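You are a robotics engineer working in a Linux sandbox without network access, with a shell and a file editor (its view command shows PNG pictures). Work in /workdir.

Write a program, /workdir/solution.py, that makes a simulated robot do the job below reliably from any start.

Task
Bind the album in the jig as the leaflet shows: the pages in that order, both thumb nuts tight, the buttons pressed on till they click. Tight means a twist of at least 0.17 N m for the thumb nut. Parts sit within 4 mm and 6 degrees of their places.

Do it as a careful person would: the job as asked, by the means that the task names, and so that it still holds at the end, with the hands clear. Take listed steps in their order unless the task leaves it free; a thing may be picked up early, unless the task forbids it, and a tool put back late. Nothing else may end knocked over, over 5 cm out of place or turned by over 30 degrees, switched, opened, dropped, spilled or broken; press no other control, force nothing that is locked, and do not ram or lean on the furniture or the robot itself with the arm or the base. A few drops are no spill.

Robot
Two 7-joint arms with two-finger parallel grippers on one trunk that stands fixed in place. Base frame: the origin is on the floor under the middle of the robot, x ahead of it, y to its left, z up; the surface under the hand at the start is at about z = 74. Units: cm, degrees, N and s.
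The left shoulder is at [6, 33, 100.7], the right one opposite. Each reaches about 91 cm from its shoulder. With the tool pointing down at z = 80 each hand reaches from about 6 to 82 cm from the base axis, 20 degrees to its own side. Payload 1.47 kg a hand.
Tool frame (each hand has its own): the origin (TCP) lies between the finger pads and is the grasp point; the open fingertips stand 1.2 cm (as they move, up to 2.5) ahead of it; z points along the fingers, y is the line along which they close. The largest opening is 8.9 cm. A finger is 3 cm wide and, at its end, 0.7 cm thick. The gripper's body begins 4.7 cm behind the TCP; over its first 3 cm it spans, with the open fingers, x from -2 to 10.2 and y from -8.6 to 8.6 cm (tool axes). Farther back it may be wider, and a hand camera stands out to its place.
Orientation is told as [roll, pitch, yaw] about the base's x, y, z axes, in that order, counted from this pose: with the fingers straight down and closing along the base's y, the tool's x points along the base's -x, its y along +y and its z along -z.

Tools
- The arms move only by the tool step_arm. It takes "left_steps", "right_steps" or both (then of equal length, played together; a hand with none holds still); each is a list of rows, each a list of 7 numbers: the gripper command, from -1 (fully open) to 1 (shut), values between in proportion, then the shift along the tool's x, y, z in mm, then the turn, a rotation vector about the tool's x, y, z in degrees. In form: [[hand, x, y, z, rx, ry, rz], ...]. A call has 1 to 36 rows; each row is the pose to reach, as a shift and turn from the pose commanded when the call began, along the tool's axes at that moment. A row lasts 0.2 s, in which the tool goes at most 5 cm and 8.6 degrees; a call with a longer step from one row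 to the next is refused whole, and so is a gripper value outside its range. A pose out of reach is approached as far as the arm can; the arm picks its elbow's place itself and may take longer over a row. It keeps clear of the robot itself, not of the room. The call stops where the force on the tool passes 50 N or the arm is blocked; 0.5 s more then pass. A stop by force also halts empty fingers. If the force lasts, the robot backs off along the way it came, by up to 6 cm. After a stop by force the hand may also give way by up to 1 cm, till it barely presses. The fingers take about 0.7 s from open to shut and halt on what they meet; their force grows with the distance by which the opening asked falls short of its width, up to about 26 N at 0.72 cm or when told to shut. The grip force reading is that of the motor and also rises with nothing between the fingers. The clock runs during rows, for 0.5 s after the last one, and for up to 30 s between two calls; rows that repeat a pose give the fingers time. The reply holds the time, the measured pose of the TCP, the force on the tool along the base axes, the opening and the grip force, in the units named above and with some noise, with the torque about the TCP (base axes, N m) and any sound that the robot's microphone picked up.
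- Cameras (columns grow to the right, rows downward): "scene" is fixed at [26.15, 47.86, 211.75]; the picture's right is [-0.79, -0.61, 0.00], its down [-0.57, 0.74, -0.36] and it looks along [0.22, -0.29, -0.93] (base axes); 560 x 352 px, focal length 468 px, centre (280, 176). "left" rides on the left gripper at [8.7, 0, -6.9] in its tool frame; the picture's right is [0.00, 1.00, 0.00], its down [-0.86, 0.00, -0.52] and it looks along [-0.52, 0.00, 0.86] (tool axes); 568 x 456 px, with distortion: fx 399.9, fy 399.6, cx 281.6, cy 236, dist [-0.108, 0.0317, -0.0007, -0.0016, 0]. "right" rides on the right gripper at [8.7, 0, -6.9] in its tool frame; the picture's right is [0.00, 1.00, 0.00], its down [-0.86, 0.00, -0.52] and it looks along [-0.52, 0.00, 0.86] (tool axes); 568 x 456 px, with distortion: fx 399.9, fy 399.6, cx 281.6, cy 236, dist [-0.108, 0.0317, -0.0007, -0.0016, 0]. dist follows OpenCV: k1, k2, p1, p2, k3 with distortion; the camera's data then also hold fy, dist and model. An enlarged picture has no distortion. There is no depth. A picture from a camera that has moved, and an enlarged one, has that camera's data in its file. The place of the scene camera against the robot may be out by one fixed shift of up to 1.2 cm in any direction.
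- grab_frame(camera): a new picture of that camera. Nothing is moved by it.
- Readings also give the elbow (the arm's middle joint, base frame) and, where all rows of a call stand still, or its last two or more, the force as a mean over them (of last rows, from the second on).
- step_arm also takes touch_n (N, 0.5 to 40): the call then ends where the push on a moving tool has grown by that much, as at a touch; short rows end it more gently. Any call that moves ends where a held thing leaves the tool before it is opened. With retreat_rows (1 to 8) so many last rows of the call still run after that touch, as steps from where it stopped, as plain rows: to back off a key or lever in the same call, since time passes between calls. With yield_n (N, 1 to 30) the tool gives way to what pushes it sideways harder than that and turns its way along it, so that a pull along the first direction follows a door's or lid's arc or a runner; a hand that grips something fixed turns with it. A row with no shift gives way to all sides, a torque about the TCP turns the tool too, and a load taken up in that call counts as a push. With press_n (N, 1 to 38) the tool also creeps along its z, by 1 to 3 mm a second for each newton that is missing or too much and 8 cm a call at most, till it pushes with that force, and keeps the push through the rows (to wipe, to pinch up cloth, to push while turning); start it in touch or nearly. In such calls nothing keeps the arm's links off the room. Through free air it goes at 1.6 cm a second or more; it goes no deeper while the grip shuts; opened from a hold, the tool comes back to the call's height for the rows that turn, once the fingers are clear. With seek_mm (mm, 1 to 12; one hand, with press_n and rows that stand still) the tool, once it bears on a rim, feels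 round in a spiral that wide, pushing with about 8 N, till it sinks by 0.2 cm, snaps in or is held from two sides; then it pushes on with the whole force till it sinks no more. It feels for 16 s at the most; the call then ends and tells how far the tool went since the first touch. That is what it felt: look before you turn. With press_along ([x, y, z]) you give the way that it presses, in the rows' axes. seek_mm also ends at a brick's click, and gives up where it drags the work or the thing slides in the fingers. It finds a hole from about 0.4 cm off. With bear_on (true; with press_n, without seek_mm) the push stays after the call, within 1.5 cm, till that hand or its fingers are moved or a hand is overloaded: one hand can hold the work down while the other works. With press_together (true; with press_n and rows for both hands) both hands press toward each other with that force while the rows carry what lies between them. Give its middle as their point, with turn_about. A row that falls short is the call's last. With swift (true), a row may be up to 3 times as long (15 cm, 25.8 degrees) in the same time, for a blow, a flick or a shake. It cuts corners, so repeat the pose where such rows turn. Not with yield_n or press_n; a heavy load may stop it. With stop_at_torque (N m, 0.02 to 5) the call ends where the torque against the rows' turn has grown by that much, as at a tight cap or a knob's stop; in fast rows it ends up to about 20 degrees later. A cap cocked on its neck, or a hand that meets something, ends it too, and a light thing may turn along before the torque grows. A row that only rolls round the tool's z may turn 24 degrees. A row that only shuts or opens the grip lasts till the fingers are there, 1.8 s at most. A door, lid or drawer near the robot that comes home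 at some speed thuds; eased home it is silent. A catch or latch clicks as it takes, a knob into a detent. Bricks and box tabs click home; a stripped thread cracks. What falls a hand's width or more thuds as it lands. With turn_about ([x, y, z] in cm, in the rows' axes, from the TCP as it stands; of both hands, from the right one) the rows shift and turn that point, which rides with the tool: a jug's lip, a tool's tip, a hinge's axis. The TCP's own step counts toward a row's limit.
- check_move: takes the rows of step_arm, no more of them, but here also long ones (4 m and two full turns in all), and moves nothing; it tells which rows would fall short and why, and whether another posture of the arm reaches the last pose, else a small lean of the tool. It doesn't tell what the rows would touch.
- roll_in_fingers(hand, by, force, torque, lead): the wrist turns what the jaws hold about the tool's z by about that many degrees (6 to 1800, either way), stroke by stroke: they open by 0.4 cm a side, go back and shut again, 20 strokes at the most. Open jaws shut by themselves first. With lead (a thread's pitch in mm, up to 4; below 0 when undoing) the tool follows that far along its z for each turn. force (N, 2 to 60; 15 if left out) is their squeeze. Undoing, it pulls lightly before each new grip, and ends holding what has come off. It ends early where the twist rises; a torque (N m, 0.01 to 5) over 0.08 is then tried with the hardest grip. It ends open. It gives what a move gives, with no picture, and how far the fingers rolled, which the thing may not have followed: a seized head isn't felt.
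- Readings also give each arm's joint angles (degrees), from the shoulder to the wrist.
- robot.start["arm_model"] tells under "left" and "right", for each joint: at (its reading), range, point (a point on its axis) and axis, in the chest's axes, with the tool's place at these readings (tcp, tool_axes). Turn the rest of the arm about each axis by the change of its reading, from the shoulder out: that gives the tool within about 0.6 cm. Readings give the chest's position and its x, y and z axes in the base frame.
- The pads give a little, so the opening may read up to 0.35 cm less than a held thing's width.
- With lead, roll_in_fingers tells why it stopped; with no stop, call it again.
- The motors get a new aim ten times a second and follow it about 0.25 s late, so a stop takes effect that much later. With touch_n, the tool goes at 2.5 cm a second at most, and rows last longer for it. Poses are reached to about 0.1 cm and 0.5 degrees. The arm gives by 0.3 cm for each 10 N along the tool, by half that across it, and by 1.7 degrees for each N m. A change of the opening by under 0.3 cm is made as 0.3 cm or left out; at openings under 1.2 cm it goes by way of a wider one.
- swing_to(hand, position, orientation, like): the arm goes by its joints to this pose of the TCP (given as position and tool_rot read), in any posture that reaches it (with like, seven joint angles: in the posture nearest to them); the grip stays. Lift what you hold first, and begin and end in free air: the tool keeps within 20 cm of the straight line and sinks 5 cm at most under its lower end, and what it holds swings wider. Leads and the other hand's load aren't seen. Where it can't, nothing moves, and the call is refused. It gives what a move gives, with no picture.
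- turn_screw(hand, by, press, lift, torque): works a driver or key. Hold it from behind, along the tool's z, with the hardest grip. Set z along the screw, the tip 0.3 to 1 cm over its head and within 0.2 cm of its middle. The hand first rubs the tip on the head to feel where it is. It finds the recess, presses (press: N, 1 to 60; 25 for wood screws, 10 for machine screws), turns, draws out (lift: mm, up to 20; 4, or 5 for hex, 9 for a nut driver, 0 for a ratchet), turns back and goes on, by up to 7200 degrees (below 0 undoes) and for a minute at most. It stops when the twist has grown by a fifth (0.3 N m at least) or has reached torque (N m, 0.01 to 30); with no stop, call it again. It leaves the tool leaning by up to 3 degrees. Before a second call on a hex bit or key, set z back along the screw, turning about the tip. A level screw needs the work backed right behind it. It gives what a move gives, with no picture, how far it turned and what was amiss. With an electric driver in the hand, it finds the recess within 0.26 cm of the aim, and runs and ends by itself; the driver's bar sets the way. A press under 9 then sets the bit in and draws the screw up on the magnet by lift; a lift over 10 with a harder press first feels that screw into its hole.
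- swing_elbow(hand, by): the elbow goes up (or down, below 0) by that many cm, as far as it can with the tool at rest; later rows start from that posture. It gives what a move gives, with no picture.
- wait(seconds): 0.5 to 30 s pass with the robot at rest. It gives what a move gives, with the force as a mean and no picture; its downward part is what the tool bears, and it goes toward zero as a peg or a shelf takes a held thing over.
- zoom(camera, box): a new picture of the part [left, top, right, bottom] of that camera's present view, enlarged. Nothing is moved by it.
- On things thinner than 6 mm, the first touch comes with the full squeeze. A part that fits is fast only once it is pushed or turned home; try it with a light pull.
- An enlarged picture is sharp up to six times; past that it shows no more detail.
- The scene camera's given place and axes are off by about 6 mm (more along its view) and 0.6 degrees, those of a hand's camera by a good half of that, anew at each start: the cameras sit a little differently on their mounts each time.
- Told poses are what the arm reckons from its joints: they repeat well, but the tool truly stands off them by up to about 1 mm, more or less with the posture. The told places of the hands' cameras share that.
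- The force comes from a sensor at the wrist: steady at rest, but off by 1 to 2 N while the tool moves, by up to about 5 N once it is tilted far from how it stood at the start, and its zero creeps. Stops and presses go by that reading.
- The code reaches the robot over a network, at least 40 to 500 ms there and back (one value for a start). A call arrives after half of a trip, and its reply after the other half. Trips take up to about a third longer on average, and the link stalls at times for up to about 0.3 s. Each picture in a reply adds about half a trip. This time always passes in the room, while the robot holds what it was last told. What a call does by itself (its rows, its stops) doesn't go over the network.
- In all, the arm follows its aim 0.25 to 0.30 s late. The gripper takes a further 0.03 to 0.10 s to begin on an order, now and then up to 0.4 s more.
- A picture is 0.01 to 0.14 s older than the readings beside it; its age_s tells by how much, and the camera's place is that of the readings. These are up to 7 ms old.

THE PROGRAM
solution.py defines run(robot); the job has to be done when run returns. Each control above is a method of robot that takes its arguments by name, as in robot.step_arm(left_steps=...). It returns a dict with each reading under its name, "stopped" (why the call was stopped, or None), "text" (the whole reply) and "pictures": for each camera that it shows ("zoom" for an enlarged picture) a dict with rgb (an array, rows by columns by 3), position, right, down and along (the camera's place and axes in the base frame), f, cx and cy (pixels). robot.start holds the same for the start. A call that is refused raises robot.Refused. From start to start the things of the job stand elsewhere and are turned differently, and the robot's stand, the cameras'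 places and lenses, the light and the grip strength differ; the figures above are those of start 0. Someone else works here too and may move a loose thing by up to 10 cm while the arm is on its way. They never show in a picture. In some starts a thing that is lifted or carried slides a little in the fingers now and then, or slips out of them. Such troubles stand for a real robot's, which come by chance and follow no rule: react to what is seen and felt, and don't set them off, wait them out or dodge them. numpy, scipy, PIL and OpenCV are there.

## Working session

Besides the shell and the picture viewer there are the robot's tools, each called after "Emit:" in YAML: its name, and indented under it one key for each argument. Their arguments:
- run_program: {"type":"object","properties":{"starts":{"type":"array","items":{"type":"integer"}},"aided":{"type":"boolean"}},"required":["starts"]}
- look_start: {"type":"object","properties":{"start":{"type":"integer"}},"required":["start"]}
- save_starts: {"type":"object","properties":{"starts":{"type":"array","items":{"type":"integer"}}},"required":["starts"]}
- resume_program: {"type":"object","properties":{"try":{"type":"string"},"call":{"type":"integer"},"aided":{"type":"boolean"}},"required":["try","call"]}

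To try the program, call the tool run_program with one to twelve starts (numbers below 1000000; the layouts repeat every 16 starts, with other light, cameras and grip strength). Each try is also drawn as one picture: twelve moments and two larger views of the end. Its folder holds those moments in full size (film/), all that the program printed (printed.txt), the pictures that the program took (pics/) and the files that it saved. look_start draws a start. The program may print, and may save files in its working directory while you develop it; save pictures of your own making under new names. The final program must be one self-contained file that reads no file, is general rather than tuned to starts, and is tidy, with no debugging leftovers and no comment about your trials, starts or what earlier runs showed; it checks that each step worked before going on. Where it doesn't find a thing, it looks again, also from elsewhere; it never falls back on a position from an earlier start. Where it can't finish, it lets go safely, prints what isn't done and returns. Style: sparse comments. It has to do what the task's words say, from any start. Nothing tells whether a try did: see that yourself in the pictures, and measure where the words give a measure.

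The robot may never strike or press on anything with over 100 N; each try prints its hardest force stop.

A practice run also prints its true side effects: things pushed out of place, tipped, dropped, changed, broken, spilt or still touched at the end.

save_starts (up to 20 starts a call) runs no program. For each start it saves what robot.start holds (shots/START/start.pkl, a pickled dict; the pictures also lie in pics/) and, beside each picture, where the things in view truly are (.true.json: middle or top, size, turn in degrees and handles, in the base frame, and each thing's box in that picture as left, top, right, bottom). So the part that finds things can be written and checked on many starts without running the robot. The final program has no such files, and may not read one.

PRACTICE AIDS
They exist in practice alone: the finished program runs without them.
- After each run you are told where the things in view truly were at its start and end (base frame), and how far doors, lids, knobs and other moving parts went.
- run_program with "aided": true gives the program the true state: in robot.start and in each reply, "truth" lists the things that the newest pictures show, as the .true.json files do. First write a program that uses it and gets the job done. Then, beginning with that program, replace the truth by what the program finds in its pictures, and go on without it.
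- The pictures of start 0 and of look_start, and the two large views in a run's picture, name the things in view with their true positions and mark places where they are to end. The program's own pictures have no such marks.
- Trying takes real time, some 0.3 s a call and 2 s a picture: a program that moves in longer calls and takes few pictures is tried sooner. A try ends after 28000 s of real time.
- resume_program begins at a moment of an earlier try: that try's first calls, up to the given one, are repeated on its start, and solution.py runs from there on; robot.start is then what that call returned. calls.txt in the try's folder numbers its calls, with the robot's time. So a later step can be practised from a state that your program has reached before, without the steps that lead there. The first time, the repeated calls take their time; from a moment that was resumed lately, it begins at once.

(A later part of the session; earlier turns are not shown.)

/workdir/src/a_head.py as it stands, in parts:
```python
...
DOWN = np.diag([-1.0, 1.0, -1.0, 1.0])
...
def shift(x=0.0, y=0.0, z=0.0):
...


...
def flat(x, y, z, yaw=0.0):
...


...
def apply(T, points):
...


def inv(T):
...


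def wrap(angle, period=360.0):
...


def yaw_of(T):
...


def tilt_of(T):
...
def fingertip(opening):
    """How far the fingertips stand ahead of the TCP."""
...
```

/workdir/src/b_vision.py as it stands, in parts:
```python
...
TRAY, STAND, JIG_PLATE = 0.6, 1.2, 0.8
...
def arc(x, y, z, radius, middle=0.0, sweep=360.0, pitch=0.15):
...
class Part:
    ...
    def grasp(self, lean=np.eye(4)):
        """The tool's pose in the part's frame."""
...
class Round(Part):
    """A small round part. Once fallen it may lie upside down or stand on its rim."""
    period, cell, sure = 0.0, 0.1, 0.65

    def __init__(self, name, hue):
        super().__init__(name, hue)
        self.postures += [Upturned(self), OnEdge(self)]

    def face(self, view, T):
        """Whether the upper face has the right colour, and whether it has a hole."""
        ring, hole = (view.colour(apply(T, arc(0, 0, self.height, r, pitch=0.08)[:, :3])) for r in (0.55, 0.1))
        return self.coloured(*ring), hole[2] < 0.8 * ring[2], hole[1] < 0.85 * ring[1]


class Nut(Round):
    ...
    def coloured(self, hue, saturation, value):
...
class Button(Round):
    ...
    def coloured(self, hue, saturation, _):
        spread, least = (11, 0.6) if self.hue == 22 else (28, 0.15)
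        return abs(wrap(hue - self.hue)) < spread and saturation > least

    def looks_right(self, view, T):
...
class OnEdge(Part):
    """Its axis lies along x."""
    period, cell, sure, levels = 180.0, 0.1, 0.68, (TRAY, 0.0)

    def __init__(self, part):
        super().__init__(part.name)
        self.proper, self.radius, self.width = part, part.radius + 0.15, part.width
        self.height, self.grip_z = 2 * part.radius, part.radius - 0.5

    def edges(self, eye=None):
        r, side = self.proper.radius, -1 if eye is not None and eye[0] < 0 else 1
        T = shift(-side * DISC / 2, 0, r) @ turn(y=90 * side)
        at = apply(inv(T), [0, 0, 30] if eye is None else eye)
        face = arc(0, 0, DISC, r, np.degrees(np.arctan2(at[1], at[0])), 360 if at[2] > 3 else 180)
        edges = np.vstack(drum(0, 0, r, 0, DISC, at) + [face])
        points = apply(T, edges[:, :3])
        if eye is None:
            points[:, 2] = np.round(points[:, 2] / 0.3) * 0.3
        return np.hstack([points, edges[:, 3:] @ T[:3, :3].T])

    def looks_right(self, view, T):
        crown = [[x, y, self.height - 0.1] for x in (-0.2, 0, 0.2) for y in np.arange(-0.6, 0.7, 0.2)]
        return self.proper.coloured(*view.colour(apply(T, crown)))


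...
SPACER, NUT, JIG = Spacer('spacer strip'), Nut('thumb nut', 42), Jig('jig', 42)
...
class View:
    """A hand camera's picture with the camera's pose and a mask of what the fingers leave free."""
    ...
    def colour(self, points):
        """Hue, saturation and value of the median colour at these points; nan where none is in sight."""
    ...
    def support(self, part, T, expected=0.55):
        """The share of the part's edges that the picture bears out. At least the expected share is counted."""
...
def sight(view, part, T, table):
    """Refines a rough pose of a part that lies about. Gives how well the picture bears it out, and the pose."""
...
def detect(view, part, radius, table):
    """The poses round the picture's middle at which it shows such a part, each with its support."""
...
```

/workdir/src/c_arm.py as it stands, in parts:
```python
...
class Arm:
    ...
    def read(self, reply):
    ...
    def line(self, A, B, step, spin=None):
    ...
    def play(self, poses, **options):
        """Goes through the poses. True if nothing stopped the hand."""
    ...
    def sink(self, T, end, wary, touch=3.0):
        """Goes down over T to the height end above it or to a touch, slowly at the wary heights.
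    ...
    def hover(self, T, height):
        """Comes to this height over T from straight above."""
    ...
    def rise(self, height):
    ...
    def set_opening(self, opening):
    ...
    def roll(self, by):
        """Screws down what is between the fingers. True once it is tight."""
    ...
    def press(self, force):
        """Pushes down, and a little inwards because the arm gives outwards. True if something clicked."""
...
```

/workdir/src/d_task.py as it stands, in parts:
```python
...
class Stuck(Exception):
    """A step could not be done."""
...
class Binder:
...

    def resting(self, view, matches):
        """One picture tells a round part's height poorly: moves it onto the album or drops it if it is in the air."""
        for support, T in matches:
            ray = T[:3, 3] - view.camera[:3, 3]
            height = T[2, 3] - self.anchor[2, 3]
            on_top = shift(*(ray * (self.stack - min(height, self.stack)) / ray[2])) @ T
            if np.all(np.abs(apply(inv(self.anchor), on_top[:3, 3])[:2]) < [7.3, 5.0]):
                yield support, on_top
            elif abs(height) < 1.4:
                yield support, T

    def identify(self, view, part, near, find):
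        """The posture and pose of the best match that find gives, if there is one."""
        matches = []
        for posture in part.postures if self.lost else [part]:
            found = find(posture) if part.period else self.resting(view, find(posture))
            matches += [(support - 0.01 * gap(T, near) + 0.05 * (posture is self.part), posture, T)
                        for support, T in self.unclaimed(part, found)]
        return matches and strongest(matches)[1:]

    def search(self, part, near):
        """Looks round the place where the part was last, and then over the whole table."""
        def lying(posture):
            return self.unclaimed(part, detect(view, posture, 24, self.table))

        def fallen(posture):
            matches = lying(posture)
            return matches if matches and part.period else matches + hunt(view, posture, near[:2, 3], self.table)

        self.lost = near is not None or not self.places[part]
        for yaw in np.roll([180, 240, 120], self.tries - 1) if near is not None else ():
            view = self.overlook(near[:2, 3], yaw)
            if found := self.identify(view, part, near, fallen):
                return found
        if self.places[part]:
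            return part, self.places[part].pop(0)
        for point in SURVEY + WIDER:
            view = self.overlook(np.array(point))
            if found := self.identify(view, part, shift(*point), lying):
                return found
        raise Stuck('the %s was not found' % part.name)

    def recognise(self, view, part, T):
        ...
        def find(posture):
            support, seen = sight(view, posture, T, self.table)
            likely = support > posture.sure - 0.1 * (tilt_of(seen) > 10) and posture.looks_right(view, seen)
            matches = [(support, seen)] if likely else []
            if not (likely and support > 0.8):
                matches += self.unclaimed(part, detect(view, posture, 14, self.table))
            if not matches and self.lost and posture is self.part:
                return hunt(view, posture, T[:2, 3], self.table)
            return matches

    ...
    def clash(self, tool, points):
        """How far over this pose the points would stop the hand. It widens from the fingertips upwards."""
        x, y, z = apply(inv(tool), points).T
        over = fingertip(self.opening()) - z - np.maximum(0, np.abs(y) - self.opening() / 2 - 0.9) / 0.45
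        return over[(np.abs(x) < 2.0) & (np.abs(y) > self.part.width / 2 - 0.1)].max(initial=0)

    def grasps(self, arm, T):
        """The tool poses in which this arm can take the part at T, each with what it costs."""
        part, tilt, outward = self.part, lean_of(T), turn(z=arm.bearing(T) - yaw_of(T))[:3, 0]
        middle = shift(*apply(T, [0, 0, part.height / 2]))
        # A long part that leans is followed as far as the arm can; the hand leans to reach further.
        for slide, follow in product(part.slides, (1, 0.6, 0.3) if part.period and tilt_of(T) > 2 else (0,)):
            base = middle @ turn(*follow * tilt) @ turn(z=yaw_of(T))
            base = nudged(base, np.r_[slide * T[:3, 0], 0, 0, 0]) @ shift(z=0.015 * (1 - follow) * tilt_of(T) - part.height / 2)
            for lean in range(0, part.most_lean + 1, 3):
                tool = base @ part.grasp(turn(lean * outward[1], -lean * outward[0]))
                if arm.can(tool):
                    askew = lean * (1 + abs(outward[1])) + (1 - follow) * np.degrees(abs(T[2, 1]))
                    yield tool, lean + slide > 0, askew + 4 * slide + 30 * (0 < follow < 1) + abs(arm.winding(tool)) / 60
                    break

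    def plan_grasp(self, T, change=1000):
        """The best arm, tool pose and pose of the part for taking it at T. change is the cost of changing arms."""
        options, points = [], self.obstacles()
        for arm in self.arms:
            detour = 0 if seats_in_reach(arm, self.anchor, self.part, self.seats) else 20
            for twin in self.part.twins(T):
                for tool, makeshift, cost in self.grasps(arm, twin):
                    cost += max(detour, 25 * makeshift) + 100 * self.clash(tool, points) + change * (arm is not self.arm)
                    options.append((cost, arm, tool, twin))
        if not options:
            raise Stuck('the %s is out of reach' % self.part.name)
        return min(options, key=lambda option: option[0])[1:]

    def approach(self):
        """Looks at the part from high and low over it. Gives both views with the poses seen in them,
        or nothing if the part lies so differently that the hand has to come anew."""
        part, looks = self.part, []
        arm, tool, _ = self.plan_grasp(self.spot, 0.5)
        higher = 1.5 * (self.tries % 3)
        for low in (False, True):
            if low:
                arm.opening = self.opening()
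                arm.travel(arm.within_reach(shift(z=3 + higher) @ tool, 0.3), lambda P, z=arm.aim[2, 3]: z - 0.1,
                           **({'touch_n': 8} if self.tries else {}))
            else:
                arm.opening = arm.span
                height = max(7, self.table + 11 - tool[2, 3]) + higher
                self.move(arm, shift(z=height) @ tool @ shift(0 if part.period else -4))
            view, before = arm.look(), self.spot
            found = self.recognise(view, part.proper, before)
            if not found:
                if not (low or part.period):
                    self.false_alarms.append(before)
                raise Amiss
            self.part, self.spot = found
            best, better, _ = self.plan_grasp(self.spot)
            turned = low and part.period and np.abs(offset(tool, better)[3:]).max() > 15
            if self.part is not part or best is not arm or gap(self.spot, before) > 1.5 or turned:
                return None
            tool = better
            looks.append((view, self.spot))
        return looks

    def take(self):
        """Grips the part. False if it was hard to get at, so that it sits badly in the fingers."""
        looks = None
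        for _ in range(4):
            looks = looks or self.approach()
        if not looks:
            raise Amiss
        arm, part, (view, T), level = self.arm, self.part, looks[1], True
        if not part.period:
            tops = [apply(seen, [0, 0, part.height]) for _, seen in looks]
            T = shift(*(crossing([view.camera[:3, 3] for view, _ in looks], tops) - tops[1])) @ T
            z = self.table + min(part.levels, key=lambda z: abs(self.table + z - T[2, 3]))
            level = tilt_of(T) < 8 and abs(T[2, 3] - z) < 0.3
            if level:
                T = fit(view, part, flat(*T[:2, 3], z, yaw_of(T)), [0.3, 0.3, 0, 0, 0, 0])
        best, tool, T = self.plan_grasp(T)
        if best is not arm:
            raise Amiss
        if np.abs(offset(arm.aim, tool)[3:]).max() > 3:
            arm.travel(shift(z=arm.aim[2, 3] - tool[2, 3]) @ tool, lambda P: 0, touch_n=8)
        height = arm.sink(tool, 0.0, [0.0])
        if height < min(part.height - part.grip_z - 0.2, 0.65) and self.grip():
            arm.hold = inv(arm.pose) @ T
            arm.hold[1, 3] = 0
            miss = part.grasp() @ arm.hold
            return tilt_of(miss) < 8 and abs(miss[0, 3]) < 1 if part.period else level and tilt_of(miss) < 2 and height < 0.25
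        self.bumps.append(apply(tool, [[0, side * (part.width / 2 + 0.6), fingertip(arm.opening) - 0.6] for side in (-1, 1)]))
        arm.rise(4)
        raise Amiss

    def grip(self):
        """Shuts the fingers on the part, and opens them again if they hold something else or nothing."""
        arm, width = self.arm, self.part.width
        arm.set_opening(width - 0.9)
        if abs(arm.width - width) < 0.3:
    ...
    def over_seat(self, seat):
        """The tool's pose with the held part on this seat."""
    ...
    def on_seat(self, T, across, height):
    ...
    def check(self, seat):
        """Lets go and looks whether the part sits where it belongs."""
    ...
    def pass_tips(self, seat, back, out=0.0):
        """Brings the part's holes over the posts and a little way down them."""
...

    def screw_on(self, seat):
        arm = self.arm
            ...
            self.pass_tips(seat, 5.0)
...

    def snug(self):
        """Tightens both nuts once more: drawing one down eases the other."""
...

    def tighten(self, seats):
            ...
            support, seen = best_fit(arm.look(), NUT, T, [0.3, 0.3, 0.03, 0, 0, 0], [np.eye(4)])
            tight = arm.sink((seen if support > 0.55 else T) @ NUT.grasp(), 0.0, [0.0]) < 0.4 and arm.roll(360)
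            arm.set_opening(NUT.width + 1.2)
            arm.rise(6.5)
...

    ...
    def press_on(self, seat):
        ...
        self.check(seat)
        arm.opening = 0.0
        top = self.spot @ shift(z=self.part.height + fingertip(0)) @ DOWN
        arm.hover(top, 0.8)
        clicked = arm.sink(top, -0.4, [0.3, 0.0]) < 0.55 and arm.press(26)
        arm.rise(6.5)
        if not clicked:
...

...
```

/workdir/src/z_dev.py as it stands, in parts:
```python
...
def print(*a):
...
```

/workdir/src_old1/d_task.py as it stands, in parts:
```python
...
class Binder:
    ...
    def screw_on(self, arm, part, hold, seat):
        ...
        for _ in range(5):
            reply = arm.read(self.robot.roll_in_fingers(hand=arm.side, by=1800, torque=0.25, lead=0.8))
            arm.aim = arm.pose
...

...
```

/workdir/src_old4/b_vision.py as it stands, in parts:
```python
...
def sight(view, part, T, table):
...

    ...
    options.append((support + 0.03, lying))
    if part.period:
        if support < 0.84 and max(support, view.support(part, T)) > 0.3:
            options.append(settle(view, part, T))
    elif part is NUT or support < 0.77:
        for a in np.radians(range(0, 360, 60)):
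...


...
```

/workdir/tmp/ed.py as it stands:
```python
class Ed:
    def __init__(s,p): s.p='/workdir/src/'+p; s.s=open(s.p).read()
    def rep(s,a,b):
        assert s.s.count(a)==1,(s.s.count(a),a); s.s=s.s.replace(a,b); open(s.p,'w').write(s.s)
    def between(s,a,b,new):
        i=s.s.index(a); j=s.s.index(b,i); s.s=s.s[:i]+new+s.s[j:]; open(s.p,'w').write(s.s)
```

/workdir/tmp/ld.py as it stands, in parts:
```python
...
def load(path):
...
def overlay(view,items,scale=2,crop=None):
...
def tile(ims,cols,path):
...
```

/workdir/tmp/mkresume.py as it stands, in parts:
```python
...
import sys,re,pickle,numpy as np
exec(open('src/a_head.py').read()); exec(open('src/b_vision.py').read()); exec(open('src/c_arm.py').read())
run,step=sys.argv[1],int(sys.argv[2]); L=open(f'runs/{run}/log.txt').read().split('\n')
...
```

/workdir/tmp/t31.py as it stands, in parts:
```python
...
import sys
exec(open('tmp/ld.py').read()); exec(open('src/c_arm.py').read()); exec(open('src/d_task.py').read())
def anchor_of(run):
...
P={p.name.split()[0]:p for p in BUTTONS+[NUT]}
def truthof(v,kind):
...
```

```bash
cd /workdir && python3 tmp/ev.py 030_start66 264 284 spacer; echo; python3 tmp/ev.py 030_start67 403 460 green; echo; python3 tmp/ev.py 030_start71 438 484 green
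```

```text
264 DROP in carry
266 !! Slipped  in play:687 (fit_part)
   truth [([54.4,9.3,74.9],17)]
268 search (spacer,<53.2 7.9 82.6 y-176.6 t0.1>,(spacer,<54.1 9.4 73.9 y172.9 t0.0>))
270 recognise (v65,spacer,<54.2 9.5 73.9 y172.8 t0.0>,0.9)
272 recognise (v66,spacer,<54.2 9.5 73.9 y172.9 t0.0>,0.9)
273 sink (0.84,to,0.00 F-0.1,-0.2,0.8])
274 !! Amiss  in take:1120 (take)
276 search (spacer,<54.2 9.5 73.9 y172.9 t0.0>,(spacer,<54.2 9.5 73.9 y173.6 t0.0>))
278 recognise (v68,spacer,<54.2 9.5 73.9 y172.8 t0.0>,0.9)
280 recognise (v69,spacer,<54.2 9.5 73.9 y172.9 t0.0>,0.9)
281 sink (0.85,to,0.00 F-0.6,0.2,-0.1])
282 !! Amiss  in take:1120 (take)
284 search (spacer,<54.2 9.5 73.9 y172.9 t0.0>,(spacer,<54.4 9.4 74.5 y171.7 t0.0>))

403 DROP in carry
405 !! Slipped  in play:687 (fit_part)
   truth [([64.4,0.0,75.8],90)]
411 search (green,<61.6 10.0 81.8 y170.5 t0.1>,(green/OnEdge,<64.2 -0.1 74.0 y41.2 t0.0>))
413 recognise (v91,green,None,(0.3,<64.9 0.1 74.6 y43.0 t39.3>))
413 !! Amiss  in approach:1082 (take)
420 search (green,<64.2 -0.1 74.0 y41.2 t0.0>,(green/OnEdge,<64.6 -0.3 75.8 y39.9 t4.1>))
426 recognise (v93,green,None,(0.3,<63.7 -1.4 74.5 y38.4 t36.7>))
426 !! Amiss  in approach:1082 (take)
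435 search (green,<64.6 -0.3 75.8 y39.9 t4.1>,(green/OnEdge,<64.5 -0.2 75.3 y41.0 t2.3>))
441 recognise (v96,green,None,(0.2,<64.0 -0.6 74.3 y41.1 t19.8>))
441 !! Amiss  in approach:1082 (take)
448 search (green,<64.5 -0.2 75.3 y41.0 t2.3>,(green/OnEdge,<64.1 0.0 74.0 y43.3 t0.0>))
454 recognise (v98,green,None,(0.1,<64.4 -0.0 75.2 y43.3 t0.0>))
454 !! Amiss  in approach:1082 (take)
456 search (green,<64.1 0.0 74.0 y43.3 t0.0>,(green/OnEdge,<64.5 -0.3 75.6 y40.0 t3.5>))
458 recognise (v100,green,None,(0.3,<63.8 -1.4 74.5 y40.3 t28.4>))
458 !! Amiss  in approach:1082 (take)

438 DROP in carry
440 !! Slipped  in play:687 (fit_part)
   truth [([57.9,3.5,80.5],0)]
442 search (green,<55.0 13.0 82.5 y179.1 t1.1>,(green,<57.8 3.3 80.0 y-0.0 t0.0>))
445 recognise (v95,green,<57.8 3.5 80.0 y0.0 t6.3>,0.9)
447 recognise (v96,green/OnEdge,<58.4 3.3 80.0 y-8.1 t50.5>,0.5)
449 recognise (v97,green,<58.1 3.5 80.2 y-7.8 t44.0>,0.7)
451 recognise (v98,green/OnEdge,<58.8 3.4 80.5 y-4.9 t72.2>,0.9)
453 recognise (v99,green/OnEdge,<58.7 3.5 80.4 y-4.3 t71.6>,0.9)
455 recognise (v100,green,<57.6 3.2 80.0 y-11.8 t28.4>,0.5)
455 !! Amiss  in take:1098 (take)
457 search (green,<57.6 3.2 80.0 y-11.8 t28.4>,(green,<57.9 3.6 80.0 y-0.0 t2.3>))
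459 recognise (v102,green,<57.9 3.6 80.0 y-0.0 t6.4>,0.9)
461 recognise (v103,green,<58.0 3.7 80.0 y0.0 t7.1>,0.4)
463 sink (0.41,to,0.00 F1.4,0.4,-0.3])
466 !! Amiss  in take:1120 (take)
   truth [([58.0,3.5,80.5],0)]
468 search (green,<58.0 3.7 80.0 y0.0 t7.1>,(green,<57.8 3.5 80.0 y-0.0 t1.7>))
470 recognise (v105,green,<57.8 3.5 80.1 y0.0 t8.8>,0.8)
472 recognise (v106,green,<58.0 3.4 80.1 y0.0 t7.5>,0.8)
474 sink (1.08,to,0.00 F1.2,0.8,0.0])
475 !! Amiss  in take:1120 (take)
477 search (green,<58.0 3.4 80.1 y0.0 t7.5>,(green,<57.7 3.4 80.0 y-0.0 t0.0>))
479 recognise (v108,green,<57.8 3.5 80.0 y-0.0 t5.0>,0.8)
481 recognise (v109,green,<58.0 3.4 80.2 y0.1 t4.7>,0.8)
483 sink (1.14,to,0.00 F1.2,0.8,-0.3])
484 !! Amiss  in take:1120 (take)
```

```bash
cd /workdir && python3 tmp/ev.py 030_start72 417 475 orange; echo;  python3 tmp/ev.py 030_start75 424 458 orange | grep -v "sink\|fit v"
```

```text
   truth [([52.7,-1.2,82.9],1)]
417 fit v90 orange q=0.84 d=[-0.05,-0.01,-0.0,0.0,-0.0,0.0]
417 look_at_load [-0.03,-0.01,-0.05,0.1,0.1,0.0]
417 fit v90 purple q=0.93 d=[0.08,0.1,-0.06,-0.97,-0.92,-0.15]
417 find_album [0.14,-0.07,-0.06,-1.3,-0.31,-0.15]
417 DROP in hover
419 !! Slipped  in play:687 (fit_part)
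   truth [([53.8,-3.0,75.0],90)]
426 search (orange,<54.5 2.3 81.7 y-120.1 t1.3>,(orange/OnEdge,<53.7 -2.9 74.0 y61.4 t0.0>))
432 recognise (v92,orange/OnEdge,<53.7 -2.9 74.0 y61.8 t0.0>,0.8)
434 recognise (v93,orange/OnEdge,<55.5 0.2 80.1 y55.9 t3.0>,-0.0)
436 recognise (v94,orange/OnEdge,<55.6 -0.2 80.1 y60.8 t0.0>,0.0)
438 recognise (v95,orange/OnEdge,<55.6 0.2 80.1 y60.2 t5.1>,-0.0)
440 sink (-0.00,to,0.00 F0.1,-1.1,0.1])
443 !! Amiss  in take:1120 (take)
450 search (orange,<55.6 0.2 80.1 y60.2 t5.1>,(orange/OnEdge,<53.8 -3.1 74.9 y62.3 t2.8>))
456 recognise (v97,orange/OnEdge,<53.7 -3.0 74.0 y62.5 t0.0>,0.8)
458 recognise (v98,orange/OnEdge,<55.2 -0.2 80.1 y61.8 t9.8>,-0.0)
460 recognise (v99,orange/OnEdge,<55.2 -0.3 80.1 y60.4 t11.0>,0.1)
462 recognise (v100,orange,None,(0.3,<53.6 -3.2 75.2 y60.4 t0.0>))
462 !! Amiss  in approach:1082 (take)
464 search (orange,<55.2 -0.3 80.1 y60.4 t11.0>,(orange/OnEdge,<53.7 -2.9 74.0 y61.7 t0.0>))
466 recognise (v102,orange/OnEdge,<55.2 -0.3 80.1 y63.5 t0.0>,0.1)
468 recognise (v103,orange/OnEdge,<55.2 -0.2 80.1 y61.7 t0.0>,0.0)
470 recognise (v104,orange/OnEdge,<55.6 0.3 80.1 y63.0 t0.1>,-0.0)
471 sink (0.01,to,0.00 F0.0,-0.4,0.0])
474 !! Amiss  in take:1120 (take)

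   truth [([54.0,-0.3,83.0],0)]
424 look_at_load [0.04,-0.03,0.03,0.3,0.0,-0.3]
424 find_album [0.1,-0.03,-0.03,-0.98,-0.95,1.76]
424 DROP in hover
426 !! Slipped  in play:687 (fit_part)
   truth [([55.4,3.5,80.6],0)]
433 search (orange,<55.4 3.6 80.8 y-106.1 t1.4>,(orange,<55.3 3.5 80.3 y-0.0 t0.8>))
435 recognise (v93,orange/OnEdge,<56.3 3.4 80.9 y-6.9 t72.4>,0.9)
437 recognise (v94,orange/OnEdge,<56.3 3.4 81.1 y-5.8 t74.3>,0.9)
439 recognise (v95,orange/OnEdge,<56.3 3.4 80.9 y-4.8 t73.0>,0.9)
443 !! Amiss  in take:1120 (take)
445 search (orange,<56.3 3.4 80.9 y-4.8 t73.0>,(orange,<55.3 3.5 80.1 y0.0 t1.1>))
448 recognise (v97,orange,<55.3 3.5 80.5 y-0.0 t5.0>,0.9)
450 recognise (v98,orange,None,(0.9,<55.4 3.3 80.5 y-0.0 t3.9>))
450 !! Amiss  in approach:1082 (take)
452 search (orange,<55.3 3.5 80.5 y-0.0 t5.0>,(orange,<55.4 3.6 80.5 y-0.0 t0.6>))
454 recognise (v100,orange,<55.3 3.5 80.4 y0.0 t4.9>,0.9)
456 recognise (v101,orange,None,(0.9,<55.4 3.3 80.4 y-0.1 t3.3>))
456 !! Amiss  in approach:1082 (take)
458 search (orange,<55.3 3.5 80.4 y0.0 t4.9>,(orange,<55.3 3.5 80.1 y0.0 t0.9>))
```

```bash
cd /workdir && python3 tmp/mo.py 4 0.55 030_start64:77r 030_start64:78r 030_start66:65 030_start66:66 030_start67:91r 030_start71:95r 030_start71:96r 030_start71:103r 030_start72:92r 030_start72:93r 030_start75:97r 030_start75:98r
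```

```text
(no output)
```

View /workdir/tmp/a.png

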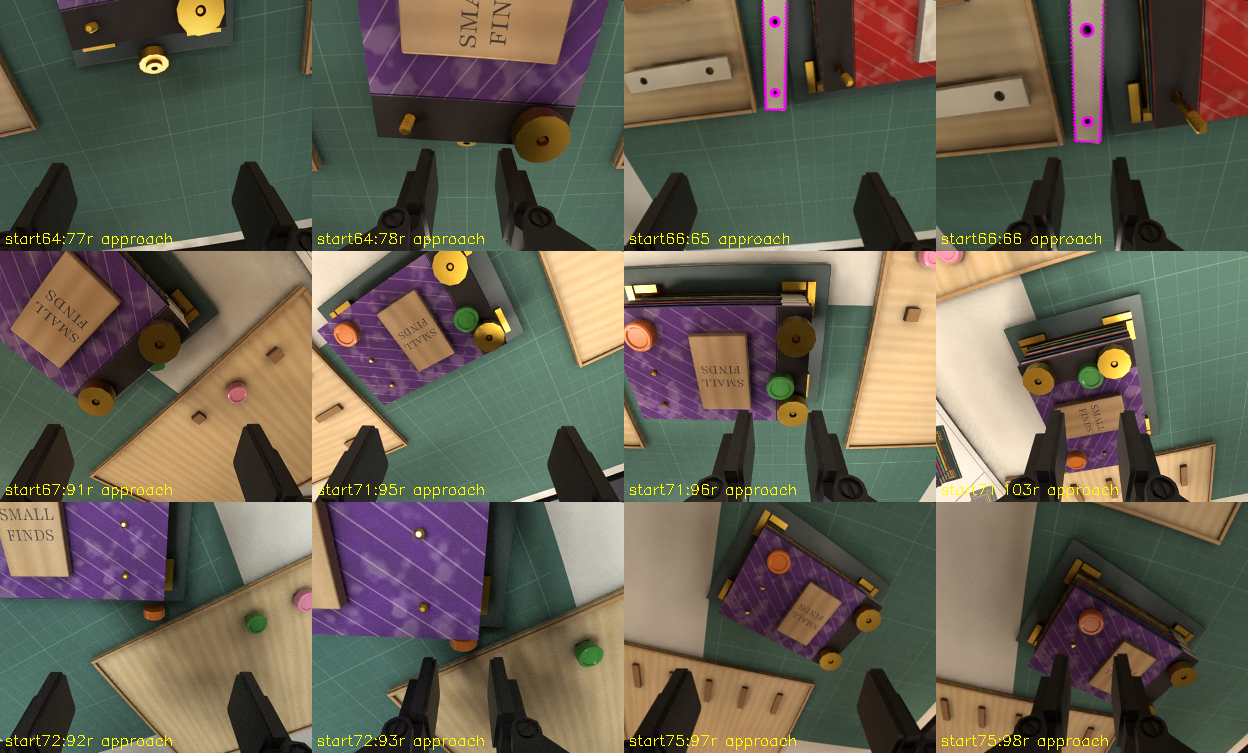

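```bash
cd /workdir && cat > tmp/ns.py <<'EOF'
import re,glob,sys
for f in sorted(glob.glob('runs/01[789]*/log.txt')+glob.glob('runs/02[12]*/log.txt')+glob.glob('runs/03*/log.txt')):
    if len(sys.argv)>1 and not f[5:8]>=sys.argv[1]: continue
    L=open(f).read().split('\n'); step=''; n=0; drop=-9; out=[]; took=0; steps=0
    for i,l in enumerate(L):
        m=re.match(r'(\d+) ',l)
        if m: n=int(m.group(1))
        if l.startswith('## > install'): step=l[13:].strip('()'); steps+=1
        if l.startswith('## < take'): took=n
        if l.startswith('## DROP'): drop=n
        if l.startswith('## !! Slipped') and n-drop>3:
            p=[x for x in L[i-4:i] if re.match(r'\d+ t=',x)][-1]; z=re.search(r'n=(\d+) \[\S+ \S+ (\S+)\]',p)
            out.append('%s(+%d z%s)'%(step,n-took,z.group(2)[:4]))
    if out: print(f[5:16],steps,*out)
EOF
python3 tmp/ns.py; ls -d runs/01[789]* runs/02[12]* runs/03* | wc -l
```

```text
017_start20 3 2,yellow(+2 z84.5) 2,yellow(+7 z78.9)
018_start19 16 13,orange(+2 z79.7)
019_start32 3 2,yellow(+3 z84.5)
019_start34 12 2,yellow(+2 z85.2)
019_start37 12 2,yellow(+2 z84.1) 4,teal(+2 z79.8)
019_start42 3 2,yellow(+2 z84.6)
019_start46 14 4,teal(+2 z80.9)
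022_start50 10 0,brown(+4 z79.4)
022_start51 13 4,teal(+2 z80.3) 4,teal(+2 z84.6)
022_start56 2 0,brown(+2 z79.7) 1,spacer(+2 z85.3)
022_start57 10 1,spacer(+6 z80.2) 7,spacer(+9 z84.4)
022_start60 15 2,yellow(+2 z83.4) 10,purple(+2 z79.5) 13,orange(+1 z79.5)
022_start61 13 8,blue(+2 z79.6)
030_start70 16 0,brown(+5 z79.0) 8,blue(+2 z83.5)
030_start73 16 2,yellow(+2 z82.9) 2,yellow(+2 z84.6) 13,orange(+2 z84.8)
030_start78 16 6,red(+2 z84.7)
50
```

```bash
cd /workdir && cat > tmp/t37.py <<'EOF'
import sys
exec(open('tmp/t31.py').read().split("if __name__")[0])
for a in sys.argv[1:]:
    run,i,kind=a.split(':'); run='030_start'+run; d=pickle.load(open(f'runs/{run}/data.pkl','rb'))['views'][int(i)]
    view=View(d['pic'],d['tool'],d['mount'],d['width']); t=truthof(d,kind); part=P[kind]; C=np.array(t['centre'])
    T=flat(*C[:2],C[2]-part.height/2); q,S=sight(view,part,T,74)
    ring,hole=(view.colour(apply(S,arc(0,0,part.height,r,pitch=0.08)[:,:3])) for r in (0.55,0.1))
    print(a,C,t['tilt'],'q %.2f'%q,np.round(S[:3,3],1),round(tilt_of(S)),'at truth %.2f'%view.support(part,T),ring.round(2),hole.round(2),part.face(view,S))
EOF
python3 tmp/t37.py 75:97:orange 75:98:orange 75:101:orange 71:95:green 71:96:green 71:103:green 71:106:green; python3 tmp/ev.py 030_start68 389 425 thumb | grep -v "sink\|fit v"; python3 tmp/ev.py 030_start70 464 492 orange | grep -v "fit v"
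```

```text
389 DROP in carry
391 !! Slipped  in play:687 (fit_part)
   truth [([53.9,-7.1,75.9],90),([57.6,-4.0,74.9],23)]
393 search (thumb,<56.6 2.1 82.2 y146.9 t0.3>,(thumb/OnEdge,<54.6 0.9 73.9 y89.5 t0.0>))
395 recognise (v85,thumb,None,(0.1,<54.7 0.0 74.7 y90.8 t32.0>))
395 !! Amiss  in approach:1082 (take)
399 search (thumb,<54.6 0.9 73.9 y89.5 t0.0>,(thumb/OnEdge,<54.7 0.9 73.9 y88.1 t0.0>))
401 recognise (v88,thumb,None,(0.1,<54.5 1.0 73.9 y88.1 t0.0>))
401 !! Amiss  in approach:1082 (take)
403 search (thumb,<54.7 0.9 73.9 y88.1 t0.0>,(thumb/OnEdge,<53.8 -7.3 74.5 y94.1 t0.0>))
407 recognise (v90,thumb/OnEdge,<53.8 -7.2 74.5 y93.9 t0.0>,0.8)
409 recognise (v91,thumb/OnEdge,<53.9 -7.2 74.5 y93.5 t0.0>,0.8)
411 take (l,True,2.49,[0.01,0.0,0.01,0.0,0.1,0.0])
412 > turn_up thumb/OnEdge
412 > put_down thumb/OnEdge
416 put_down <38.03 8.48 73.99 y90.0 t0.0>
423 !! Amiss  in fit_part:1332 (fit_part)
   truth [([38.0,8.6,74.6],180),([57.6,-4.0,74.9],23)]
425 search (thumb,<38.0 8.4 73.9 y90.0 t0.0>,(thumb,<38.0 8.5 73.9 y0.0 t0.0>))
464 look_at_load [0.02,-0.0,-0.01,0.1,-0.0,0.1]
464 find_album [0.06,0.1,-0.01,0.31,-0.76,-1.24]
464 DROP in hover
466 !! Slipped  in play:687 (fit_part)
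468 search (orange,<68.2 5.1 81.2 y76.4 t0.5>,(orange,<68.4 5.9 80.4 y-0.0 t2.7>))
470 recognise (v108,orange,<68.6 6.1 80.9 y0.0 t7.1>,0.9)
472 recognise (v109,orange,None,(0.9,<68.5 5.9 80.3 y0.2 t10.1>))
472 !! Amiss  in approach:1082 (take)
474 search (orange,<68.6 6.1 80.9 y0.0 t7.1>,(orange,<68.4 5.9 80.1 y-0.0 t1.7>))
476 recognise (v111,orange,<68.5 6.1 80.7 y0.0 t7.9>,0.9)
478 recognise (v112,orange,<68.5 5.6 80.1 y0.1 t9.1>,0.6)
479 sink (-0.03,to,0.00 F-0.5,0.9,-0.9])
482 !! Amiss  in take:1120 (take)
484 search (orange,<68.5 5.6 80.1 y0.1 t9.1>,(orange,<68.4 6.2 80.1 y-0.0 t0.0>))
486 recognise (v114,orange,<68.5 6.0 80.7 y-0.0 t4.7>,0.9)
488 recognise (v115,orange,<68.5 6.0 80.5 y0.0 t9.8>,0.9)
490 sink (-0.04,to,0.00 F-0.7,1.1,-0.3])
491 take (l,False,2.05,[0.03,0.0,-0.13,7.65,-5.76,-0.36])
492 !! Amiss  in fit_part:1334 (fit_part)
492 > put_down orangeTraceback (most recent call last):
  File "/workdir/tmp/t37.py", line 5, in <module>
    view=View(d['pic'],d['tool'],d['mount'],d['width']); t=truthof(d,kind); part=P[kind]; C=np.array(t['centre'])
                                                                                                     ~^^^^^^^^^^
TypeError: list indices must be integers or slices, not str
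```

```bash
cd /workdir && python3 tmp/ev.py 030_start79 394 450 orange | grep -v "fit v"; grep -c "turn_up" runs/030*/log.txt | grep -v ":0"; for s in 68 70 73 75 78 79; do grep -h "< press" runs/030_start$s/log.txt | cut -c12-17 | tr '\n' ' '; grep -h "< roll" runs/030_start$s/log.txt | sed 's/.*(\(.\)[a-z]*,<[^ ]* [^ ]* \([^ ]*\).*/\1\2/' | tr '\n' ' '; echo; done
```

```text
394 DROP in carry
396 !! Slipped  in play:687 (fit_part)
444 search (orange,<48.5 3.3 82.6 y-168.0 t0.4>,(orange,<24.9 13.4 74.5 y-4.5 t34.4>))
447 recognise (v97,orange,None,(0.4,<24.9 13.1 74.5 y-5.1 t15.6>))
447 !! Amiss  in approach:1082 (take)
449 search (orange,<24.9 13.4 74.5 y-4.5 t34.4>,(orange/OnEdge,<25.3 12.5 75.6 y45.4 t1.5>))
runs/030_start68/log.txt:2
runs/030_start71/log.txt:1
runs/030_start73/log.txt:1
runs/030_start75/log.txt:2
runs/030_start78/log.txt:2
runs/030_start79/log.txt:4
(True, (True, (True, F83.31 F83.07 T83.05 F83.35 F83.03 T83.01 T83.14 T83.09 
(True, (True, (True, F83.22 F83.11 T83.08 F83.36 F83.13 T83.11 T83.14 T83.16 
(True, (True, (True, F83.47 F83.21 T83.18 F83.32 F83.12 T83.04 T83.08 T83.06 
(True, (True, (True, F83.32 F83.03 T83.04 F83.27 F83.16 T83.13 T83.15 T83.13 
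(True, (True, (True, F83.50 F83.31 T83.30 F83.43 F83.21 T83.17 T83.12 T83.15 
(True, (True, (True, F83.46 F83.42 T83.47 F83.29 F83.04 T83.01 T83.14 T83.16 
```

```bash
cd /workdir && cat > tmp/t37.py <<'EOF'
import sys
exec(open('tmp/t31.py').read().split("if __name__")[0])
ims=[]
for a in sys.argv[1:]:
    run,i,kind,*c=a.split(':'); run='030_start'+run; d=pickle.load(open(f'runs/{run}/data.pkl','rb'))['views'][int(i)]
    view=View(d['pic'],d['tool'],d['mount'],d['width']); part=P[kind]; C=np.array(list(map(float,c[0].split(','))))
    T=flat(*C[:2],C[2]-part.height/2); q,S=sight(view,part,T,74)
    ring,hole=(view.colour(apply(S,arc(0,0,part.height,r,pitch=0.08)[:,:3])) for r in (0.55,0.1))
    print(a,'q %.2f'%q,np.round(S[:3,3],1),round(tilt_of(S)),'at truth %.2f'%view.support(part,T),ring.round(2),hole.round(2),part.face(view,S))
    ims.append(overlay(view,[(part,S)],3,(240,240)))
tile(ims,4,'tmp/a.png')
EOF
python3 tmp/t37.py 75:97:orange:55.4,3.5,80.6 75:98:orange:55.4,3.5,80.6 70:108:orange:68.5,6,80.6 70:109:orange:68.5,6,80.6 71:95:green:57.9,3.5,80.5 71:96:green:57.9,3.5,80.5 71:103:green:57.9,3.5,80.5 71:106:green:58,3.5,80.5 | sed 's/np.True_/T/g; s/np.False_/F/g'
```

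```text
75:97:orange:55.4,3.5,80.6 q 0.93 [55.4  3.5 80.5] 5 at truth 0.92 [21.47  0.8   0.64] [22.07  0.81  0.65] (T, F, F)
75:98:orange:55.4,3.5,80.6 q 0.93 [55.4  3.3 80.5] 0 at truth 0.89 [17.21  0.57  0.55] [17.9   0.55  0.57] (F, F, F)
70:108:orange:68.5,6,80.6 q 0.93 [68.6  6.1 80.9] 5 at truth 0.85 [22.52  0.81  0.46] [23.47  0.82  0.47] (T, F, F)
70:109:orange:68.5,6,80.6 q 0.89 [68.5  5.9 80.2] 3 at truth 0.88 [19.1   0.54  0.68] [19.51  0.52  0.73] (F, F, F)
71:95:green:57.9,3.5,80.5 q 0.90 [57.8  3.5 80. ] 7 at truth 0.85 [106.43   0.59   0.42] [106.8    0.6    0.44] (T, F, F)
71:96:green:57.9,3.5,80.5 q 0.80 [55.8  3.3 77.1] 2 at truth 0.83 [106.22   0.56   0.49] [107.07   0.55   0.53] (T, F, F)
71:103:green:57.9,3.5,80.5 q 0.78 [58.8  6.2 75.2] 0 at truth 0.68 [106.8    0.53   0.54] [105.7    0.53   0.54] (T, F, F)
71:106:green:58,3.5,80.5 q 0.85 [58.1  3.4 80.2] 1 at truth 0.79 [105.3    0.58   0.34] [105.65   0.56   0.33] (T, F, F)
```

View /workdir/tmp/a.png

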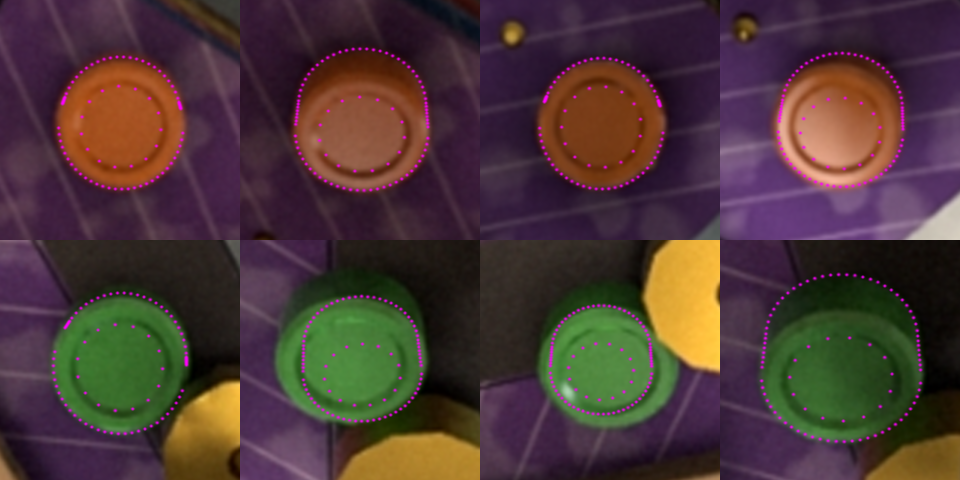

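```bash
cd /workdir && python3 - <<'EOF'
exec(open('/workdir/tmp/ed.py').read())
d=Ed('b_vision.py')
d.rep("""        spread, least = (11, 0.6) if self.hue == 22 else (28, 0.15)
        return abs(wrap(hue - self.hue)) < spread and saturation > least
""","""        if self.hue == 22:  # close to wood, and paler under a sheen
            return 11 < hue < 33 and saturation > (0.6 if hue > 24 else 0.35)
        return abs(wrap(hue - self.hue)) < 28 and saturation > 0.15
""")
d.rep("        return self.proper.coloured(*view.colour(apply(T, crown)))","        return tilt_of(T) < 20 and self.proper.coloured(*view.colour(apply(T, crown)))")
d.rep('''    period, cell, sure = 0.0, 0.1, 0.65

    def __init__(self, name, hue):''','''    period, cell, sure, slides = 0.0, 0.1, 0.65, (0.0, 1.0)

    def __init__(self, name, hue):''')
d.rep("    period, cell, sure = 0.0, 0.1, 0.65\n    grip_z, levels","    period, cell, sure, slides = 0.0, 0.1, 0.65, Round.slides\n    grip_z, levels")
d.rep("    period, cell, sure, levels = 180.0, 0.1, 0.68, (TRAY, 0.0)","    period, cell, sure, slides = 180.0, 0.1, 0.68, Round.slides\n    levels = TRAY, 0.0")

d=Ed('d_task.py')
d.between("    def resting(self","    def identify(self",'''    def ground(self, part, T):
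        """The height of what the part lies on."""
        top = self.anchor[2, 3] + self.stack
        return top if part.radius < 3 and T[2, 3] > top - 1.5 else self.table

    def resting(self, view, part, matches):
        """One picture tells a round part's height poorly: moves it onto the album, or drops it if it is in the air."""
        for support, T in matches:
            crown, height = apply(T, [0, 0, part.height]), T[2, 3] - self.anchor[2, 3]
            ray = crown - view.camera[:3, 3]
            lift = ray * max(0, self.stack - height) / ray[2]
            if np.all(np.abs(apply(inv(self.anchor), crown + lift)[:2]) < [7.0, 4.7]):
                yield support, shift(*lift) @ T
            elif abs(height) < 1.4:
                yield support, T

''')
d.rep("self.resting(view, find(posture))","self.resting(view, posture, find(posture))")
d.rep("""                return found
        raise Stuck('the %s was not found' % part.name)""","""                return found
        if self.false_alarms:
            self.false_alarms = []
            raise Amiss
        raise Stuck('the %s was not found' % part.name)""")
d.rep("support, seen = sight(view, posture, T, self.table)","support, seen = sight(view, posture, T, self.ground(part, T))")
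d.rep("detect(view, posture, 14, self.table))","detect(view, posture, 14, self.ground(part, T)))")
d.rep("                if not (low or part.period):\n","                if part.radius < 3 and not low:\n")
d.rep("(np.abs(x) < 2.0)","(np.abs(x) < 1.8)")
d.rep('''    def grasps(self, arm, T):''','''    def screened(self, camera, T):
        """How much of the way from the part at T to the camera leads through the album or close by it."""
        x, y, z = apply(inv(self.anchor), np.linspace(T[:3, 3], camera[:3, 3], 30)).T
        return np.mean((np.abs(x) < 8) & (np.abs(y) < 5.7) & (z < self.stack + 0.5))

    def grasps(self, arm, T):''')
d.rep("""                    cost += max(detour, 25 * makeshift) + 100 * self.clash(tool, points) + change * (arm is not self.arm)
""","""                    cost += max(detour, 25 * makeshift) + change * (arm is not self.arm)
                    cost += 100 * self.clash(tool, points) + 150 * self.screened(shift(z=3) @ tool @ arm.mount, T)
""")
d.rep("""            z = self.table + min(part.levels, key=lambda z: abs(self.table + z - T[2, 3]))
""","""            z = min(self.ground(part, T) + np.array(part.levels), key=lambda z: abs(z - T[2, 3]))
""")
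d.rep("""            return tilt_of(miss) < 8 and abs(miss[0, 3]) < 1 if part.period else level and tilt_of(miss) < 2 and height < 0.25
""","""            if part.period:
                return tilt_of(miss) < 8 and abs(miss[0, 3]) < 1
            return level and tilt_of(miss) < 2 and abs(miss[0, 3]) < 0.5 and height < 0.25
""")
d.rep("""        arm.rise(4)
        raise Amiss

    def grip(self):""","""        arm.rise(4)
        if part is SPACER and len(self.bumps) >= 3:
            self.drag(T)
        raise Amiss

    def touch_top(self, T):
        """Sets the shut fingertips on the part at T. True if they got there."""
        top = T @ shift(z=self.part.height + fingertip(0)) @ DOWN
        self.arm.opening = 0.0
        self.arm.hover(top, 0.9)
        return self.arm.sink(top, -0.4, [0.3, 0.0]) < 0.6

    def drag(self, T):
        \"\"\"Slides a strip lengthwise out of a gap that is too narrow for the fingers, away from the jig.\"\"\"
        arm, way = self.arm, T[:2, 0] * np.sign(T[:2, 0] @ (T[:2, 3] - self.anchor[:2, 3]))
        if self.touch_top(T):
            arm.play(arm.line(arm.aim, shift(*(5 * way)) @ arm.aim, 0.4), press_n=4)
        arm.rise(4)
        self.bumps = []

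    def grip(self):""")
d.between("    def screw_on(self","    def snug(self",'''    def wind(self, T):
        """Turns the nut that the tool would hold at T till it is tight. The hand lags behind it and is lowered again."""
        arm = self.arm
        for _ in range(6):
            if arm.roll(1800):
                return True
            arm.set_opening(NUT.width + 1.2)
            arm.sink(flat(*T[:3, 3], yaw_of(arm.aim @ DOWN)) @ DOWN, 0.2, [0.2])
        return False

    def screw_on(self, seat):
        if not self.on_seat(self.arm.pose @ self.arm.hold, 0.4, 1.0):
            self.pass_tips(seat, 5.0)
        tight = self.wind(self.over_seat(seat))
        self.check(seat)
        if not tight:
            self.tighten(self.seats)

''')
d.rep("""            tight = arm.sink((seen if support > 0.55 else T) @ NUT.grasp(), 0.0, [0.0]) < 0.4 and arm.roll(360)
""","""            tool = (seen if support > 0.55 else T) @ NUT.grasp()
            tight = arm.sink(tool, 0.1, [0.1]) < 0.4 and self.wind(tool)
""")
d.rep("""        arm.opening = 0.0
        top = self.spot @ shift(z=self.part.height + fingertip(0)) @ DOWN
        arm.hover(top, 0.8)
        clicked = arm.sink(top, -0.4, [0.3, 0.0]) < 0.55 and arm.press(26)
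""","""        clicked = self.touch_top(self.spot) and arm.press(26)
""")
EOF
grep -h "roll_in_fingers" runs/030_*/log.txt | sed 's/.* n=0 //' | awk '{print $4,$5,$6}' | tr -d '[],' | awk '{t=sqrt($1*$1+$2*$2); if(t>m)m=t; s+=t;n++} END{print "tilt mean",s/n,"max",m}'; grep -h -B1 "fingers rolled'" runs/030_start79/log.txt | grep roll_in | cut -c1-200 | sed 's/roll_in_fingers//; s/{.*}//'
```

```text
tilt mean 0.599837 max 1.33417
281 t=627  r  n=0 [50.3, 14.1, 83.46] [0.1, -0.7, 52.1] w=3.80 F=[-0.6, -0.3, 0.3] M=[0.03, -0.09, 0.02] J=[60, 43, -19, 79, 15
282 t=687  r  n=0 [50.15, 14.26, 83.42] [-0.4, -0.2, 61.0] w=3.80 F=[-0.4, -0.4, 0.5] M=[0.06, -0.07, 0.01] J=[59, 43, -17, 78,
283 t=721  r  n=0 [50.19, 14.29, 83.47] [-0.1, 0.3, -150.8] w=3.76 F=[-0.6, -0.4, 0.2] M=[0.05, -0.11, 0.0] J=[39, 43, 11, 78, 
367 t=989  l  n=0 [56.02, 15.55, 83.29] [-0.9, -0.1, 1.7] w=3.76 F=[-0.3, -0.1, 0.3] M=[0.02, -0.06, -0.01] J=[-6, 23, 27, 113, 
368 t=1049  l  n=0 [56.02, 15.61, 83.04] [-0.8, -0.2, -28.8] w=3.76 F=[-0.1, 0.2, 0.2] M=[-0.01, -0.03, -0.01] J=[-17, 27, 39, 1
369 t=1082  l  n=0 [56.04, 15.48, 83.01] [0.9, 0.3, 161.6] w=3.64 F=[-0.6, 0.1, 0.5] M=[0.0, -0.1, 0.0] J=[12, 21, 8, 113, -3, 4
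376 t=1103  l  n=0 [50.36, 14.16, 83.14] [0.2, -0.1, 142.8] w=3.76 F=[-0.4, -0.1, 0.3] M=[0.03, -0.08, -0.01] J=[11, 14, 12, 124,
382 t=1125  l  n=0 [56.21, 15.48, 83.16] [0.2, -0.1, 131.8] w=3.76 F=[-0.5, 0.1, 0.3] M=[0.01, -0.09, 0.0] J=[7, 22, 13, 112, -7,  File "<stdin>", line 68
    def grip(self):""","""        arm.rise(4)
                       ^^^^^^^^^^^^^^^^^^^^^^
SyntaxError: invalid syntax. Perhaps you forgot a comma?
```

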